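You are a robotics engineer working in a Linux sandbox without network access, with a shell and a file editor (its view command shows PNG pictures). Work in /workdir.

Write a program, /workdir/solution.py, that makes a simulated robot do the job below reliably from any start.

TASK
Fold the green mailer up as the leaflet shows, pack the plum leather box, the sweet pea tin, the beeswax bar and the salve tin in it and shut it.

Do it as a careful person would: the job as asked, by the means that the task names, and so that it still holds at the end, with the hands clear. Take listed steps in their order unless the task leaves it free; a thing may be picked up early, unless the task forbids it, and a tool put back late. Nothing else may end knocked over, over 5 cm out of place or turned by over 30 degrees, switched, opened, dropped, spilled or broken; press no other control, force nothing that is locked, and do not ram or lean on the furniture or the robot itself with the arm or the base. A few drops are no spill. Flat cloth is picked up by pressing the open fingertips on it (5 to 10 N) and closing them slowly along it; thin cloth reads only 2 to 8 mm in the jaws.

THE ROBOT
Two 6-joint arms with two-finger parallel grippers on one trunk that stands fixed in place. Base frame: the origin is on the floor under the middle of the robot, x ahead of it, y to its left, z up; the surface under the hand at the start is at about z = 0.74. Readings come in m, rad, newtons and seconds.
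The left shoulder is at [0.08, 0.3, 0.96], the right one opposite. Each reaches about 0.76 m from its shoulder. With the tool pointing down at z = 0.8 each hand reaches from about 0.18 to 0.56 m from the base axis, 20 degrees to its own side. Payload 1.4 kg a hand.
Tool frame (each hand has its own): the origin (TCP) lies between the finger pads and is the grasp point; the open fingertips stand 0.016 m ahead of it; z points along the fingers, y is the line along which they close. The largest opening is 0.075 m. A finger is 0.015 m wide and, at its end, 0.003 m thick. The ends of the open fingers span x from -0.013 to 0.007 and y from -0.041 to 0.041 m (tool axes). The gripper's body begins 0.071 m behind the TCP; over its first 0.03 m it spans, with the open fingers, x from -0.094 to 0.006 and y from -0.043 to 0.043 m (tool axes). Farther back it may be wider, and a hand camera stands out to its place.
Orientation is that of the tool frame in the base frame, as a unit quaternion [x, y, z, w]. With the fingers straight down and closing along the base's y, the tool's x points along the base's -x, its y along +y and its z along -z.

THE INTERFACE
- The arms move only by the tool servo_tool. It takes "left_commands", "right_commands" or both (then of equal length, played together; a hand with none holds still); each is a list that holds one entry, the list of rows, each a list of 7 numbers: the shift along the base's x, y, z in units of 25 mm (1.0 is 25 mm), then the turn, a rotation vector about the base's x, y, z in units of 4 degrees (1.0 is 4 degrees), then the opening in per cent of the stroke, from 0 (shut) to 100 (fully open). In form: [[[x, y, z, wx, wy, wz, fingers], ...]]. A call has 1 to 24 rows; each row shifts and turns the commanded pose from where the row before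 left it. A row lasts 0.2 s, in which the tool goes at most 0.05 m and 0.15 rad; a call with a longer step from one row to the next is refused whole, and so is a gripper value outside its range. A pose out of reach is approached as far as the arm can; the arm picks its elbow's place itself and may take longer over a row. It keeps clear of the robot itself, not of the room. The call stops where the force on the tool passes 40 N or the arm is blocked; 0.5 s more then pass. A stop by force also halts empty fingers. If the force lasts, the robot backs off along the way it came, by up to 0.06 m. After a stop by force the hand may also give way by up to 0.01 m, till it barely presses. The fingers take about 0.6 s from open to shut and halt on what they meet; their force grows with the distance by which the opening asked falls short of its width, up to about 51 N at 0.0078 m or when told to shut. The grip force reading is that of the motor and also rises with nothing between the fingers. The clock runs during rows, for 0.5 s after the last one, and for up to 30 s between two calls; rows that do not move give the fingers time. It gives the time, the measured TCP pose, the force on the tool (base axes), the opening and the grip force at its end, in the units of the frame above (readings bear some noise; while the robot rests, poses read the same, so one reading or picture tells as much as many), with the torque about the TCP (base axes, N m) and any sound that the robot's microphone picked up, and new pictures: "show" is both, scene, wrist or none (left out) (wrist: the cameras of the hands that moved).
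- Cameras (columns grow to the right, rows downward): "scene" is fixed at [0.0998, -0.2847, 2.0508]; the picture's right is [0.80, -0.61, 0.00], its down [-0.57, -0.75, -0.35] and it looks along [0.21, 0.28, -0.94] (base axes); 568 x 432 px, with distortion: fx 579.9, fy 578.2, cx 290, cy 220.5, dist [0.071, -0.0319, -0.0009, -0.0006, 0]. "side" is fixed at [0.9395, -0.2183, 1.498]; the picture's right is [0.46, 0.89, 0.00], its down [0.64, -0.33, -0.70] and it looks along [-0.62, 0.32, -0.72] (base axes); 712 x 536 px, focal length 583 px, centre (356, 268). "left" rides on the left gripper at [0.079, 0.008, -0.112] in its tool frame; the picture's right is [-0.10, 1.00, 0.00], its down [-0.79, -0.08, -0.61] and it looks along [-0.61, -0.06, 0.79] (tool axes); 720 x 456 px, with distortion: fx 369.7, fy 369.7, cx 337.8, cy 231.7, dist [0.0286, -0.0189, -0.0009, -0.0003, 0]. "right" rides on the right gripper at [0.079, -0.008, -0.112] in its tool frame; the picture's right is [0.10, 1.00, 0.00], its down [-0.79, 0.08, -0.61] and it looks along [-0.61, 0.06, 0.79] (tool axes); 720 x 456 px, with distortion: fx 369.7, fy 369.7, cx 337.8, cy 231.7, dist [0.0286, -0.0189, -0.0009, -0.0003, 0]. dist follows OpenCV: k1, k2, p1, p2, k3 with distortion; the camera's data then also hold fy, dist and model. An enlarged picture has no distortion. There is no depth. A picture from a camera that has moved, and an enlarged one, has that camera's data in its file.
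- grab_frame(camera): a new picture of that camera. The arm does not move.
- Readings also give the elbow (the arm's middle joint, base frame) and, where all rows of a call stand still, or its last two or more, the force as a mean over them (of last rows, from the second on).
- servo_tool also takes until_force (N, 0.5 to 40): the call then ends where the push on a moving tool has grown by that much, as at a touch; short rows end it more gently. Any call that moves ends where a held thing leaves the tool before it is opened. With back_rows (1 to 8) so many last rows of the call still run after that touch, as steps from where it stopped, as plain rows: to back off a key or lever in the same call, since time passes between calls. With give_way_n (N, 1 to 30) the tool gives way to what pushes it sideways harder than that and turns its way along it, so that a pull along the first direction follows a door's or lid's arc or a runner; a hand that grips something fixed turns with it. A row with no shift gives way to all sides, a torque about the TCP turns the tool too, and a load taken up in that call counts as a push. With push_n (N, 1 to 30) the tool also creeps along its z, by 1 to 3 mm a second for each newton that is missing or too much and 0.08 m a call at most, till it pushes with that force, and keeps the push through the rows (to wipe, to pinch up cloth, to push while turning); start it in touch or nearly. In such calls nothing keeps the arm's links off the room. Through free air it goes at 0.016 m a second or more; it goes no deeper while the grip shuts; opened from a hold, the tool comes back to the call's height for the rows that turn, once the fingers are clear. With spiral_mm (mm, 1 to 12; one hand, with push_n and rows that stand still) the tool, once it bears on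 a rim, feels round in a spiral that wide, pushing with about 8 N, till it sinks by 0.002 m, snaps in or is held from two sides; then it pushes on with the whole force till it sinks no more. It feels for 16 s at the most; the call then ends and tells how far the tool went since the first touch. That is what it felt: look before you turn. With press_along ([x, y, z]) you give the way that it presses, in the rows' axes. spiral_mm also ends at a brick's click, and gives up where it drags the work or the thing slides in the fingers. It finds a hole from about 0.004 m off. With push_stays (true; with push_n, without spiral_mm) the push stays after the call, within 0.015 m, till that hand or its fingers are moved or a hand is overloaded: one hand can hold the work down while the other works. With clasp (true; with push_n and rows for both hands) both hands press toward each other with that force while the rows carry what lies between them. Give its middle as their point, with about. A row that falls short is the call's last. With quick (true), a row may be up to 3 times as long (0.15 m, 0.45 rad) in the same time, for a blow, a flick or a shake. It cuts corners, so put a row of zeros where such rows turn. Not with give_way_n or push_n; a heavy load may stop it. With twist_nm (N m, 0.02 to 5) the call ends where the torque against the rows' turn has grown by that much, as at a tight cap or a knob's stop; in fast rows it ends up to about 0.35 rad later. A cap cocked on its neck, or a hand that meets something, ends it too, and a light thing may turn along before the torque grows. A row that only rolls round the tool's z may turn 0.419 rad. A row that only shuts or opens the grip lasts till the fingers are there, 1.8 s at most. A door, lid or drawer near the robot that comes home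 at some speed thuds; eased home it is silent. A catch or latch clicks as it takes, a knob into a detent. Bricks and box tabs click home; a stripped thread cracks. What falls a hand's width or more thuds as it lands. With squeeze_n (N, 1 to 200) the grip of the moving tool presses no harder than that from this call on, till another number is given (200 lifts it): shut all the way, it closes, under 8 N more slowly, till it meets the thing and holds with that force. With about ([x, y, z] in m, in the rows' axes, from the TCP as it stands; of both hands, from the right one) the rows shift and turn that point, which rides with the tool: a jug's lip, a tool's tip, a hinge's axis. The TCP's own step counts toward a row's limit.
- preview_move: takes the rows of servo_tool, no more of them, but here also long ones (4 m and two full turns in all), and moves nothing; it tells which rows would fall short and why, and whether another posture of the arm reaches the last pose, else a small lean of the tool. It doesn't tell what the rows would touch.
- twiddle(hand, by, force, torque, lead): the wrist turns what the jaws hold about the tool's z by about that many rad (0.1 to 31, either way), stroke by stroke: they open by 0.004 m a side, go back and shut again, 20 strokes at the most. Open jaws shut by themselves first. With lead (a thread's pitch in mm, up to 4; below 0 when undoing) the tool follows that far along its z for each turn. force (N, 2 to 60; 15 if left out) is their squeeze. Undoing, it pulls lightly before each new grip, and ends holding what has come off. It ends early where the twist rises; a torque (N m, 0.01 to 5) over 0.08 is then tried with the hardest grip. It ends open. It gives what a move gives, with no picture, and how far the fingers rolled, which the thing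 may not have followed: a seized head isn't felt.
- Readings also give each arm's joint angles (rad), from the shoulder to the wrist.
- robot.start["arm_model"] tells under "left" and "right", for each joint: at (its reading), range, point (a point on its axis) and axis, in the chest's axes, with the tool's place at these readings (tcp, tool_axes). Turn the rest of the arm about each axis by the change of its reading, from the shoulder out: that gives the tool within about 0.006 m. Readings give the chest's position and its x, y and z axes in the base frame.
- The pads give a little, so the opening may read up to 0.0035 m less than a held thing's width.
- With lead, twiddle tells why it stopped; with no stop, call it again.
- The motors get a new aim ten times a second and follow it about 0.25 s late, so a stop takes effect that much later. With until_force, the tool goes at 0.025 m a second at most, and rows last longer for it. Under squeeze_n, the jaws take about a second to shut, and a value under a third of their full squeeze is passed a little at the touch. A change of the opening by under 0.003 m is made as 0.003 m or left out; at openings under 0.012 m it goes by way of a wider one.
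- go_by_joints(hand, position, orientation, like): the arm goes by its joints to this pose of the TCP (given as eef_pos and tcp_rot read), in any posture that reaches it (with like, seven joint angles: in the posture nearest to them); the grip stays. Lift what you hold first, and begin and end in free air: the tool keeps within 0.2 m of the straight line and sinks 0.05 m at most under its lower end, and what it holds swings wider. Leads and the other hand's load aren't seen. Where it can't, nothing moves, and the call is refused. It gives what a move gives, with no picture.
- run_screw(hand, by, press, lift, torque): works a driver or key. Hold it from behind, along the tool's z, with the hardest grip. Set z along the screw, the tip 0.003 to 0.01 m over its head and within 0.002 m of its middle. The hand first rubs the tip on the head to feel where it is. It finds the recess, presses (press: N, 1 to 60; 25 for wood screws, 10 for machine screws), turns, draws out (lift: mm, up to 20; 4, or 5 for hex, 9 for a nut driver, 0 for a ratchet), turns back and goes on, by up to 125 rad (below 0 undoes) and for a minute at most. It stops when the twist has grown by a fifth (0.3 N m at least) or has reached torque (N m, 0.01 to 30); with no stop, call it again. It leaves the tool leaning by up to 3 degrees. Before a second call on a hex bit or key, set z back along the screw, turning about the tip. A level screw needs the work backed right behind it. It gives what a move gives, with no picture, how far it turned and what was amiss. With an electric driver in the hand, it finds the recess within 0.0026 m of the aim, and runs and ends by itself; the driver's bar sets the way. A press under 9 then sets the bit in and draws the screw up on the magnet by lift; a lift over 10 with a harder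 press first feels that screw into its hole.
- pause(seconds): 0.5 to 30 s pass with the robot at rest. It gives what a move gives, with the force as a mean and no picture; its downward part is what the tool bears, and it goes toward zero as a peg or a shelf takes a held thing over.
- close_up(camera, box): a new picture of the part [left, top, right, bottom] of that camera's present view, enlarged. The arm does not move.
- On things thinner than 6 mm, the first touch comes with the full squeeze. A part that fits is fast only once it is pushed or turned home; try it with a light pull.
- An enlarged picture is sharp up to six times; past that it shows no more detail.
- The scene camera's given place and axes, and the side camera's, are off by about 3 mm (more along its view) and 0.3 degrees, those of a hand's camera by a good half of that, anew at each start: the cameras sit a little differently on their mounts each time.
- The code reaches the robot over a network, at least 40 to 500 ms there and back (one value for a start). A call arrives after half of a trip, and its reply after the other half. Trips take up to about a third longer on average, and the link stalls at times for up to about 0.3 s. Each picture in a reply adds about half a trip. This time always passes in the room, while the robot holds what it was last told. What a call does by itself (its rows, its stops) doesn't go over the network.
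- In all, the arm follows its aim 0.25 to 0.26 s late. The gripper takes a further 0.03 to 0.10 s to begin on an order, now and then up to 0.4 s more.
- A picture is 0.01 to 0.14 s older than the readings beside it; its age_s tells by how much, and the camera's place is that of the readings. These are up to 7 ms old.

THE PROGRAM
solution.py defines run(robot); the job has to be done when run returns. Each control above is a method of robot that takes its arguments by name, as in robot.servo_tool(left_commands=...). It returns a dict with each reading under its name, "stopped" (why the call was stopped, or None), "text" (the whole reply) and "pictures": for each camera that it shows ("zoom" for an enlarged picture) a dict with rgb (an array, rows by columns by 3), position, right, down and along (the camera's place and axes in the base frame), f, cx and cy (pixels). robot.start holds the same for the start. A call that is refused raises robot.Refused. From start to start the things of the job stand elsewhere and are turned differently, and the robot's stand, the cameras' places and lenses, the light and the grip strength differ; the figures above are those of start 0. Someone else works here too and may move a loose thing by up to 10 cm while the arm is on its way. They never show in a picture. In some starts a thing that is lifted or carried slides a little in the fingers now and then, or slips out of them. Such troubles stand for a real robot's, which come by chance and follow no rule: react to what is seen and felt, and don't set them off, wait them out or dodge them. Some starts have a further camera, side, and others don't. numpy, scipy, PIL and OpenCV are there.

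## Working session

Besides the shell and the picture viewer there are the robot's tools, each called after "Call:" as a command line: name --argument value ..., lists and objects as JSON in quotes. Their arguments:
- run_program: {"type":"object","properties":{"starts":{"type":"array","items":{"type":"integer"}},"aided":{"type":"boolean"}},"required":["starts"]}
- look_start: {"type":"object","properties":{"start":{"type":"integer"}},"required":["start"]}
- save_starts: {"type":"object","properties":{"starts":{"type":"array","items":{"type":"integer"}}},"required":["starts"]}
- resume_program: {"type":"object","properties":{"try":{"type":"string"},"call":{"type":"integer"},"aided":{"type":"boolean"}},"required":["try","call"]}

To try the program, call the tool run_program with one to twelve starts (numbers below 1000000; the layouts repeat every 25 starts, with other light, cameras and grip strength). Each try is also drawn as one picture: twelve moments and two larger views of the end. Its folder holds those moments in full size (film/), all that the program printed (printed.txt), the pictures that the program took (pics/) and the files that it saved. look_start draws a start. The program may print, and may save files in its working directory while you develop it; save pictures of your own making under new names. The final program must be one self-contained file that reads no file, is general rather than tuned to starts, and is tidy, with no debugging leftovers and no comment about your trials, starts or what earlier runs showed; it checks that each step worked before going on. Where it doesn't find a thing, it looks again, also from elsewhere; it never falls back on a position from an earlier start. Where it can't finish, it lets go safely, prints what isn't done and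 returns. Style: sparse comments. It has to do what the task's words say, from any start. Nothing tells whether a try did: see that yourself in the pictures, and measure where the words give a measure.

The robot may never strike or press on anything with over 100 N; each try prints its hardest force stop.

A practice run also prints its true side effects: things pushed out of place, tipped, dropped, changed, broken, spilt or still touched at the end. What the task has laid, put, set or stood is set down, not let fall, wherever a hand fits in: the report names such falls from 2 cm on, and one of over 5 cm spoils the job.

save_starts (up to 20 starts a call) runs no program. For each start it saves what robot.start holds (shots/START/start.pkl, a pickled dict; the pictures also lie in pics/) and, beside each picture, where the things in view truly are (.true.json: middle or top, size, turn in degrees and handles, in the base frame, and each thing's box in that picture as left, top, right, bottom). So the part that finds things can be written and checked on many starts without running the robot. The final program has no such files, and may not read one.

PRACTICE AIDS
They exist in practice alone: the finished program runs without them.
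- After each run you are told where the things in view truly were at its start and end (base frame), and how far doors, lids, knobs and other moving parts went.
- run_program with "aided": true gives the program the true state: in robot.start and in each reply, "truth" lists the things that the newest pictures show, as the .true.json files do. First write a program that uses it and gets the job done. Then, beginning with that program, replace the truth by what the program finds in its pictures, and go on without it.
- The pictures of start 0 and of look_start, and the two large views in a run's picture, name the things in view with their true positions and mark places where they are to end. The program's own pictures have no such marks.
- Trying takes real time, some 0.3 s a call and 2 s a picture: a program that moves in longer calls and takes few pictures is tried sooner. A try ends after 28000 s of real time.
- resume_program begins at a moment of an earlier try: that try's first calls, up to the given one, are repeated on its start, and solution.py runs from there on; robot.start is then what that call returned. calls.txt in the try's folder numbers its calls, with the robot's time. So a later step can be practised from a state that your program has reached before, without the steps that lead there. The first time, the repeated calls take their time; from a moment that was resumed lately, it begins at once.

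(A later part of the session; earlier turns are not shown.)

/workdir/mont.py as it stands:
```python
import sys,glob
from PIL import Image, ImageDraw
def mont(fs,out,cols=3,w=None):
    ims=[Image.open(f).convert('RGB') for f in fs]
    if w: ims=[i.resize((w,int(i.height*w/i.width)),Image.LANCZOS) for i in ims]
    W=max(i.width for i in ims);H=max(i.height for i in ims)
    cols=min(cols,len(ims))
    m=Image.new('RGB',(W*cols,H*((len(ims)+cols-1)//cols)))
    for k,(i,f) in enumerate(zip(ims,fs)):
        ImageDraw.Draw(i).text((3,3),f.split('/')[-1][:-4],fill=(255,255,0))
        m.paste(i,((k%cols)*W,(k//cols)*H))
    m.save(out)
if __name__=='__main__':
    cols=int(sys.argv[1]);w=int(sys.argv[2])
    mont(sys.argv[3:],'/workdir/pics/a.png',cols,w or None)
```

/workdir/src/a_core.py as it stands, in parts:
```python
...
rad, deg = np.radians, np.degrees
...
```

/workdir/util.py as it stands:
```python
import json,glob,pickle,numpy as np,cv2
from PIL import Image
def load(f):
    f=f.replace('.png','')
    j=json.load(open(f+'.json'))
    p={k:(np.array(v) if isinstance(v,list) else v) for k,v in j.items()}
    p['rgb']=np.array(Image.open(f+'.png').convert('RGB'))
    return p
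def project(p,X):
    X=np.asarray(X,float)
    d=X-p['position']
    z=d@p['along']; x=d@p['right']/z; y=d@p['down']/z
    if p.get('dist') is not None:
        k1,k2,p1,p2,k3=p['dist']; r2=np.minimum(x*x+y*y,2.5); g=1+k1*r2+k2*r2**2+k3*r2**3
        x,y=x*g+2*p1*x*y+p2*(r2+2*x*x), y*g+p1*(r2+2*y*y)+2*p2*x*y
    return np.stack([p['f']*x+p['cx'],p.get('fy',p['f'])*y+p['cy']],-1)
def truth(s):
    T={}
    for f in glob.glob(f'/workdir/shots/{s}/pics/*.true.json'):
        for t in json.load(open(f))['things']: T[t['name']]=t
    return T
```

Call:
run_program --starts '[16,5]' --aided true

```text
start 16: the program ran to its end; ended at 75 s after 57 calls; force stops 0; side effects: none; picture: runs/024_start16/film.png
truly, at the start (base frame, m): green mailer middle [0.422, 0.034, 0.741], turned -95.0 degrees; plum leather box middle [0.501, -0.251, 0.749], turned 174.0 degrees; green mailer inside top [0.426, 0.033, 0.743], turned -95.0 degrees; sweet pea tin middle [0.384, 0.361, 0.748], turned 96.0 degrees; beeswax bar middle [0.592, 0.256, 0.748], turned 4.0 degrees; salve tin middle [0.313, -0.167, 0.749], turned -135.0 degrees; green mailer right front ear middle [0.312, -0.092, 0.741], turned to -0.0 degrees (shut 90.0, open 0.0); green mailer right outer wall middle [0.41, -0.108, 0.741], turned to 0.0 degrees (shut 90.0, open 0.0); green mailer right wall top middle [0.407, -0.146, 0.741], turned to 0.0 degrees (shut 90.0, open 0.0); green mailer right inner wall middle [0.404, -0.182, 0.741], turned to 0.0 degrees (shut 90.0, open 0.0); green mailer front wall middle [0.322, 0.042, 0.741], turned to 0.0 degrees (shut 90.0, open 0.0); green mailer left front ear middle [0.335, 0.176, 0.741], turned to -0.0 degrees (shut 90.0, open 0.0);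 green mailer left outer wall middle [0.434, 0.176, 0.741], turned to 0.0 degrees (shut 90.0, open 0.0); green mailer right back ear middle [0.51, -0.109, 0.741], turned to 0.0 degrees (shut 90.0, open 0.0); green mailer left wall top middle [0.437, 0.213, 0.741], turned to 0.0 degrees (shut 90.0, open 0.0); green mailer left inner wall middle [0.44, 0.25, 0.741], turned to 0.0 degrees (shut 90.0, open 0.0)
truly, at the end (base frame, m): green mailer middle [0.423, 0.034, 0.755], turned -95.0 degrees; plum leather box middle [0.501, -0.251, 0.749], turned 174.0 degrees; green mailer inside top [0.427, 0.034, 0.756], turned -95.0 degrees; sweet pea tin middle [0.384, 0.361, 0.748], turned 96.0 degrees; beeswax bar middle [0.592, 0.256, 0.748], turned 4.0 degrees; salve tin middle [0.313, -0.167, 0.749], turned -135.0 degrees; green mailer front wall middle [0.325, 0.043, 0.775], turned to 0.0 degrees (shut 90.0, open 0.0); green mailer left lid wing middle [0.633, 0.138, 0.748], turned to 10.8 degrees (shut 90.0, open 0.0); green mailer left back ear middle [0.533, 0.16, 0.743], turned to 0.0 degrees (shut 90.0, open 0.0); green mailer left outer wall middle [0.436, 0.176, 0.755], turned to 0.0 degrees (shut 90.0, open 0.0); green mailer left front ear middle [0.339, 0.177, 0.775], turned to 0.0 degrees (shut 90.0, open 0.0); green mailer back wall middle [0.522, 0.025, 0.743], turned to 12.8 degrees (shut 90.0, open 0.0); green mailer left wall top middle [0.44, 0.213, 0.755], turned to -0.0 degrees (shut 90.0, open 0.0); green mailer right front ear middle [0.314, -0.091, 0.775], turned to 0.0 degrees (shut 90.0, open 0.0); green mailer right outer wall middle [0.41, -0.108, 0.755], turned to -0.0 degrees (shut 90.0, open 0.0); green mailer left inner wall middle [0.443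, 0.25, 0.755], turned to -0.0 degrees (shut 90.0, open 0.0)
truly, parts that move: green mailer right front ear turns from 90 (shut) to 0 (open) degrees: -0 at the start, -0 to -0 on the way, 0 at the end; green mailer right outer wall turns from 90 (shut) to 0 (open) degrees: 0 at the start, 0 to 0 on the way, -0 at the end; green mailer right wall top turns from 90 (shut) to 0 (open) degrees: 0 at the start, 0 to 0 on the way, 0 at the end; green mailer right inner wall turns from 90 (shut) to 0 (open) degrees: 0 at the start, 0 to 0 on the way, 0 at the end; green mailer front wall turns from 90 (shut) to 0 (open) degrees: 0 at the start, 0 to 0 on the way, 0 at the end; green mailer left front ear turns from 90 (shut) to 0 (open) degrees: -0 at the start, -0 to -0 on the way, 0 at the end; green mailer left outer wall turns from 90 (shut) to 0 (open) degrees: 0 at the start, 0 to 0 on the way, 0 at the end; green mailer right back ear turns from 90 (shut) to 0 (open) degrees: 0 at the start, 0 to 38.8 on the way, 14.6 at the end

start 5: the program ran to its end; ended at 41 s after 28 calls; force stops 1, the hardest at 40 N; side effects: gift box is still touched; picture: runs/024_start5/film.png
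truly, at the start (base frame, m): green mailer middle [0.435, -0.029, 0.741], turned -87.0 degrees; plum leather box middle [0.317, -0.266, 0.749], turned 168.0 degrees; green mailer inside top [0.439, -0.029, 0.743], turned -87.0 degrees; sweet pea tin middle [0.622, 0.295, 0.748], turned -74.0 degrees; beeswax bar middle [0.33, 0.32, 0.748], turned 165.0 degrees; salve tin middle [0.59, -0.34, 0.749], turned -118.0 degrees; green mailer right front ear middle [0.343, -0.169, 0.741], turned to -0.0 degrees (shut 90.0, open 0.0); green mailer right wall top middle [0.444, -0.209, 0.741], turned to 0.0 degrees (shut 90.0, open 0.0); green mailer right outer wall middle [0.442, -0.172, 0.741], turned to 0.0 degrees (shut 90.0, open 0.0); green mailer right inner wall middle [0.446, -0.246, 0.741], turned to 0.0 degrees (shut 90.0, open 0.0); green mailer left front ear middle [0.329, 0.1, 0.741], turned to -0.0 degrees (shut 90.0, open 0.0); green mailer left outer wall middle [0.427, 0.113, 0.741], turned to 0.0 degrees (shut 90.0, open 0.0); green mailer left wall top middle [0.425, 0.15, 0.741], turned to 0.0 degrees (shut 90.0, open 0.0); green mailer front wall middle [0.335, -0.035, 0.741], turned to 0.0 degrees (shut 90.0, open 0.0); green mailer right back ear middle [0.541, -0.159, 0.741], turned to 0.0 degrees (shut 90.0, open 0.0); green mailer left inner wall middle [0.423, 0.187, 0.741], turned to 0.0 degrees (shut 90.0, open 0.0)
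truly, at the end (base frame, m): green mailer middle [0.435, -0.029, 0.741], turned -87.0 degrees; plum leather box middle [0.317, -0.266, 0.749], turned 168.0 degrees; green mailer inside top [0.439, -0.029, 0.743], turned -87.0 degrees; sweet pea tin middle [0.622, 0.295, 0.748], turned -74.0 degrees; beeswax bar middle [0.33, 0.32, 0.748], turned 165.0 degrees; salve tin middle [0.59, -0.34, 0.749], turned -118.0 degrees; green mailer left back ear middle [0.527, 0.11, 0.749], turned to 14.7 degrees (shut 90.0, open 0.0); green mailer right outer wall middle [0.442, -0.172, 0.742], turned to 0.0 degrees (shut 90.0, open 0.0); green mailer left outer wall middle [0.427, 0.113, 0.742], turned to 0.0 degrees (shut 90.0, open 0.0); green mailer front wall middle [0.334, -0.035, 0.742], turned to 0.0 degrees (shut 90.0, open 0.0); green mailer right front ear middle [0.343, -0.169, 0.742], turned to 0.0 degrees (shut 90.0, open 0.0); green mailer left wall top middle [0.425, 0.15, 0.742], turned to -0.0 degrees (shut 90.0, open 0.0); green mailer left lid wing middle [0.628, 0.104, 0.742], turned to 0.0 degrees (shut 90.0, open 0.0); green mailer right wall top middle [0.444, -0.209, 0.742], turned to -0.0 degrees (shut 90.0, open 0.0); green mailer left inner wall middle [0.423, 0.187, 0.742], turned to -0.0 degrees (shut 90.0, open 0.0); green mailer back wall middle [0.535, -0.024, 0.741], turned to -0.0 degrees (shut 90.0, open 0.0)
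truly, parts that move: green mailer right front ear turns from 90 (shut) to 0 (open) degrees: -0 at the start, -0 to -0 on the way, 0 at the end; green mailer right wall top turns from 90 (shut) to 0 (open) degrees: 0 at the start, 0 to 0 on the way, -0 at the end; green mailer right outer wall turns from 90 (shut) to 0 (open) degrees: 0 at the start, 0 to 0 on the way, 0 at the end; green mailer right inner wall turns from 90 (shut) to 0 (open) degrees: 0 at the start, 0 to 0 on the way, 0 at the end; green mailer left front ear turns from 90 (shut) to 0 (open) degrees: -0 at the start, -0 to -0 on the way, -0 at the end; green mailer left outer wall turns from 90 (shut) to 0 (open) degrees: 0 at the start, 0 to 0 on the way, 0 at the end; green mailer left wall top turns from 90 (shut) to 0 (open) degrees: 0 at the start, 0 to 0 on the way, -0 at the end; green mailer front wall turns from 90 (shut) to 0 (open) degrees: 0 at the start, 0 to 0 on the way, 0 at the end
```

```bash
cd /workdir; cut -c1-190 runs/024_start16/log.txt; grep -v "^[0-9]" runs/024_start5/log.txt | cut -c1-190
```

```text
wall clock 19:22:31
1 5s l [33, 170, 81] e[1, -1, -4] F[-7, 2, 0] g70 r [35, -170, 82] e[-1, 0, -2] F[-7, -3, 0] g70  
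   LOOK [295, 279] 3 5s dM [1.3, 1.0] -0.1  
4 9s l [-76, 130, 112] e[-1, 0, -2] F[5, -3, 0] g70 r [-49, -176, 114] e[-1, 0, -1] F[4, 3, 0] g70  
   LOOK [418, 357] 6 9s dM [1.4, 1.1] -0.1  
7 12s l [9, 134, 62] e[-1, 2, -2] F[-5, 0, 0] g70 r [32, -135, 62] e[-1, -1, -2] F[-6, -2, 0] g70  
   LOOK [509, 389] 9 12s dM [1.3, 1.0] -0.1  
CHECKPOINT survey 9 t=12.2 19:23:01 cpu 2
10 18s l [74, 63, 36] e[-1, -1, -2] F[-6, 3, 0] g70 r [87, -154, 36] e[-1, -1, -1] F[-10, -3, 0] g50  
   LOOK [133, 124] 11 18s dM [1.2, 1.6] -0.3  
12 20s l [72, 64, 10] e[-3, 0, -5] F[-3, 2, 2] g70 r [84, -155, 7] e[-4, -1, -4] F[1, 1, 1] g50  
13 21s r [84, -155, 6] e[-4, -1, -5] F[-5, -1, 2] g50  
14 22s r [88, -154, 10] e[-1, 0, 0] F[-8, -2, 1] g50  
15 24s l [76, 61, 5] e[1, -3, 2] F[1, 1, 22] g70 r [86, -154, 1] e[-2, -1, -1] F[-1, 1, 5] g50  
16 26s r [84, -142, 0] e[-4, 0, -2] F[-9, -8, 2] g50  
17 28s r [84, -129, 41] e[0, -3, -3] F[-8, -7, 2] g50  
   MID 18 28s dM [1.2, 1.6] -0.3  Rbe:39(0)
      force right [-0.3  4.3 -0.6] ff [-0.   4.1 -2.9]
19 30s r [84, -140, 80] e[0, -3, 2] F[-2, 0, -3] g50  
20 32s l [77, 62, 42] e[2, -2, 5] F[0, 0, -1] g70  
   LOOK [1213, 1124] 24 32s dM [1.4, -0.0] -0.1  Rbe:15
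CHECKPOINT pry 24 t=31.9 19:24:01 cpu 4
hoist 10 0.0 0.0
25 37s l [-27, 64, 36] e[-2, 0, -1] F[5, -2, -1] g70 r [103, -131, 36] e[3, 2, 3] F[-5, -3, 0] g75  
   LOOK [147, 124] 26 37s dM [1.4, 0.3] -0.1  Rbe:15
27 39s l [-28, 65, 11] e[-3, 1, -3] F[0, 1, 2] g70 r [97, -134, 15] e[-2, -1, -2] F[-1, -1, 2] g75  
28 40s r [98, -135, 14] e[-2, -2, -3] F[-5, -4, 1] g75  
29 41s r [100, -133, 20] e[0, 0, 2] F[1, -1, -2] g75  
30 43s l [-26, 62, 3] e[-1, -1, 0] F[1, 2, 14] g70 r [98, -134, 2] e[-2, -1, -2] F[4, 2, 6] g75  
31 44s r [99, -135, 2] e[-1, -1, -2] F[-1, -2, 5] g60  
   MID 32 44s dM [1.4, 0.3] -0.1  Rbe:16
      force left [  0.3   0.1 -11.9] ff [  0.   0. -12.]
      force right [-0.2  0.2  0.1] ff [ 0.  0. -1.]
33 48s r [86, -135, 27] e[-1, -2, -1] F[1, 0, 2] g60  
   MID 34 48s dM [1.4, 0.3] -0.1  Rbe:15 back:50(-0)
      force left [  0.3   0.2 -12. ] ff [  0.   0. -12.]
      force right [-1.3  0.2  2.5] ff [0. 0. 1.]
35 50s r [90, -135, 32] e[3, -2, 4] F[1, 0, 2] g75  
36 51s r [57, -135, 49] e[-3, -2, -2] F[4, 2, -3] g75  
37 53s l [-27, 63, 40] e[-2, -1, 2] F[-2, 0, -1] g70  
   LOOK [990, 893] 41 53s dM [2.2, 0.2] 0.2  Rbe:15 back:13
CHECKPOINT hoist 41 t=52.9 19:25:09 cpu 5
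   plan left left wing 0 0 1.6 [-25.  32.  19.]
42 59s l [216, 173, 22] e[-1, 1, -2] F[-9, -2, 1] g0 r [-29, 31, 31] e[-3, -1, -2] F[-4, -6, 1] g70  
   LOOK [251, 147] 44 59s dM [2.4, -0.4] 0.2  Rbe:15? back:13 lid:-2(-0)
45 62s l [218, 142, 7] e[-3, -1, -6] F[2, 0, 1] g0 r [-28, 32, 6] e[-3, 0, 3] F[0, 1, 22] g70  
46 66s l [61, 143, 154] e[-8, -1, -1] F[7, 1, 0] g0  
   MID 47 66s dM [2.4, -0.4] 0.2  Lwing:11(-0) Rbe:15? back:12 lid:-2(-0)
      force left [0.3 0.1 0.2] ff [-1.3  0.  -0. ]
48 70s l [199, 173, 52] e[-2, 4, -4] F[5, 0, -3] g0  
49 71s r [-27, 34, 42] e[-2, 2, 5] F[0, 0, -1] g70  
   LOOK [777, 327] 53 71s dM [2.6, -1.7] 0.5 tilt11 Lwing:11(-0) Rbe:15? back:13(2) lid:-2?
CHECKPOINT half 53 t=71.4 19:26:09 cpu 7
no hand can get behind the lid
no hand can get behind the lid
no hand can get behind the lid
no hand can get behind the lid
no hand can get behind the lid
no hand can get behind the lid
   LOOK [804, 330] 57 71s dM [2.6, -1.8] 0.4 tilt11 Lwing:11(-0) Rbe:15? back:13(2) lid:-2?
CHECKPOINT back 57 t=71.4 19:26:19 cpu 8
END 19:26:19 cpu 8
wall clock 19:22:31
   LOOK [284, 268] 3 5s dM [2.2, 1.4] 0.2  
   LOOK [410, 340] 6 9s dM [2.5, 1.3] 0.2  
   LOOK [517, 384] 9 12s dM [2.5, 1.3] 0.2  
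CHECKPOINT survey 9 t=12.2 19:23:01 cpu 2
   LOOK [133, 122] 11 18s dM [2.2, 0.7] 0.4  
   MID 17 27s dM [2.2, 0.7] 0.4  Lbe:38(0)
      force left [-0.1 -4.8 -2.2] ff [ 0.  -4.1 -2.9]
   LOOK [950, 894] 23 31s dM [2.2, 1.1] 0.2  Lbe:15
CHECKPOINT pry 23 t=31.3 19:24:00 cpu 4
hoist 2 0.0 0.0
   LOOK [142, 124] 25 36s dM [2.3, 0.9] 0.2  Lbe:15
Traceback (most recent call last):
  File "solution.py", line 1363, in run
    try: f(robot)
         ~^^^^^^^
  File "solution.py", line 1380, in run
    x.hoist(ear.split()[0],'back',50)
    ~~~~~~~^^^^^^^^^^^^^^^^^^^^^^^^^^
  File "solution.py", line 1133, in hoist
    self.move({hand: [Aim(path[1], STROKE, -1.5 * EZ)], other: self.press_down(other, hold, 12)}, 0.006)
    ~~~~~~~~~^^^^^^^^^^^^^^^^^^^^^^^^^^^^^^^^^^^^^^^^^^^^^^^^^^^^^^^^^^^^^^^^^^^^^^^^^^^^^^^^^^^^^^^^^^^
  File "solution.py", line 878, in move
    raise Failure(f"a hand was held up ({reply['stopped'] or 'out of reach'})")
<run_path>.Failure: a hand was held up (stopped in row 5 (right hand): the force on the tool passed its limit at 40 N (the readings are from after the stop); the commanded pose is now the me

END 19:24:17 cpu 4
```

```bash
cd /workdir; grep "^[0-9]" runs/024_start5/log.txt | tail -9 | cut -c1-330; python - <<'EOF'
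from dev import *
for f in ('024_start5','022_start3'):
  D=pickle.load(open(f'runs/{f}/data.pkl','rb'))
  d=D[-1]; print(d['h'],deg(d['q']).round(),deg(d['before']).round()); print(np.array(d['rows']).round(2))
EOF
python mont.py 3 520 runs/024_start16/film/{07,08,09,10,11}*.png runs/024_start5/film/11*.png
```

```text
14 23s l [81, 155, 2] e[-1, 1, 0] F[1, 0, 6] g50 r [76, -30, 5] e[1, 2, 2] F[-2, -2, 21] g70  
15 25s l [80, 142, 1] e[-2, 0, -1] F[-7, 8, 2] g50  
16 27s l [80, 130, 40] e[0, 4, -5] F[-9, 9, 3] g50  
18 29s l [81, 141, 78] e[0, 3, -2] F[1, -1, -3] g50  
19 31s r [76, -32, 40] e[0, 0, 2] F[-2, -1, -2] g70  
24 36s l [99, 134, 31] e[-1, 1, -3] F[-7, 4, 0] g75 r [-27, -67, 34] e[-1, -2, -4] F[5, 2, -2] g70  
26 38s l [97, 135, 13] e[-2, 2, -4] F[2, 0, 2] g75 r [-27, -67, 10] e[-2, -3, -4] F[-1, -2, 2] g70  
27 39s l [103, 132, 19] e[3, -1, 1] F[0, 0, -2] g75  
28 41s l [97, 135, 7] e[-3, 2, 3] F[-7, 4, 0] g75 r [-22, -64, 7] e[2, 0, 4] F[0, 0, 1] g70 stopped in row 5 (right hand): the force on the tool passed its limit at 40 N (the reading ['stops so far: 1, the hardest at 40 N']
right [24. 43. 97. 37. 88. 83.] [24. 42. 97. 39. 88. 83.]
[[ 0.1   0.05 -0.2   0.07 -0.16 -0.   93.33]
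 [-0.04 -0.02 -0.2  -0.02  0.05  0.   93.33]
 [-0.1  -0.08 -0.15 -0.14  0.12  0.   93.33]
 [-0.08 -0.09 -0.13 -0.17  0.09  0.   93.33]
 [-0.15 -0.21 -0.29 -0.37  0.15  0.01 93.33]
 [-0.36 -0.48 -0.63 -0.83  0.34  0.04 93.33]
 [ 0.    0.    0.    0.    0.    0.   93.33]]
right [39. 47. 90. 43. 89. 87.] [39. 46. 89. 44. 89. 87.]
[[-0.   -0.   -0.23 -0.    0.   -0.   93.33]
 [-0.22 -0.36 -0.64 -0.57  0.21  0.01 93.33]
 [-0.4  -0.65 -0.89 -0.97  0.36  0.05 93.33]]
```

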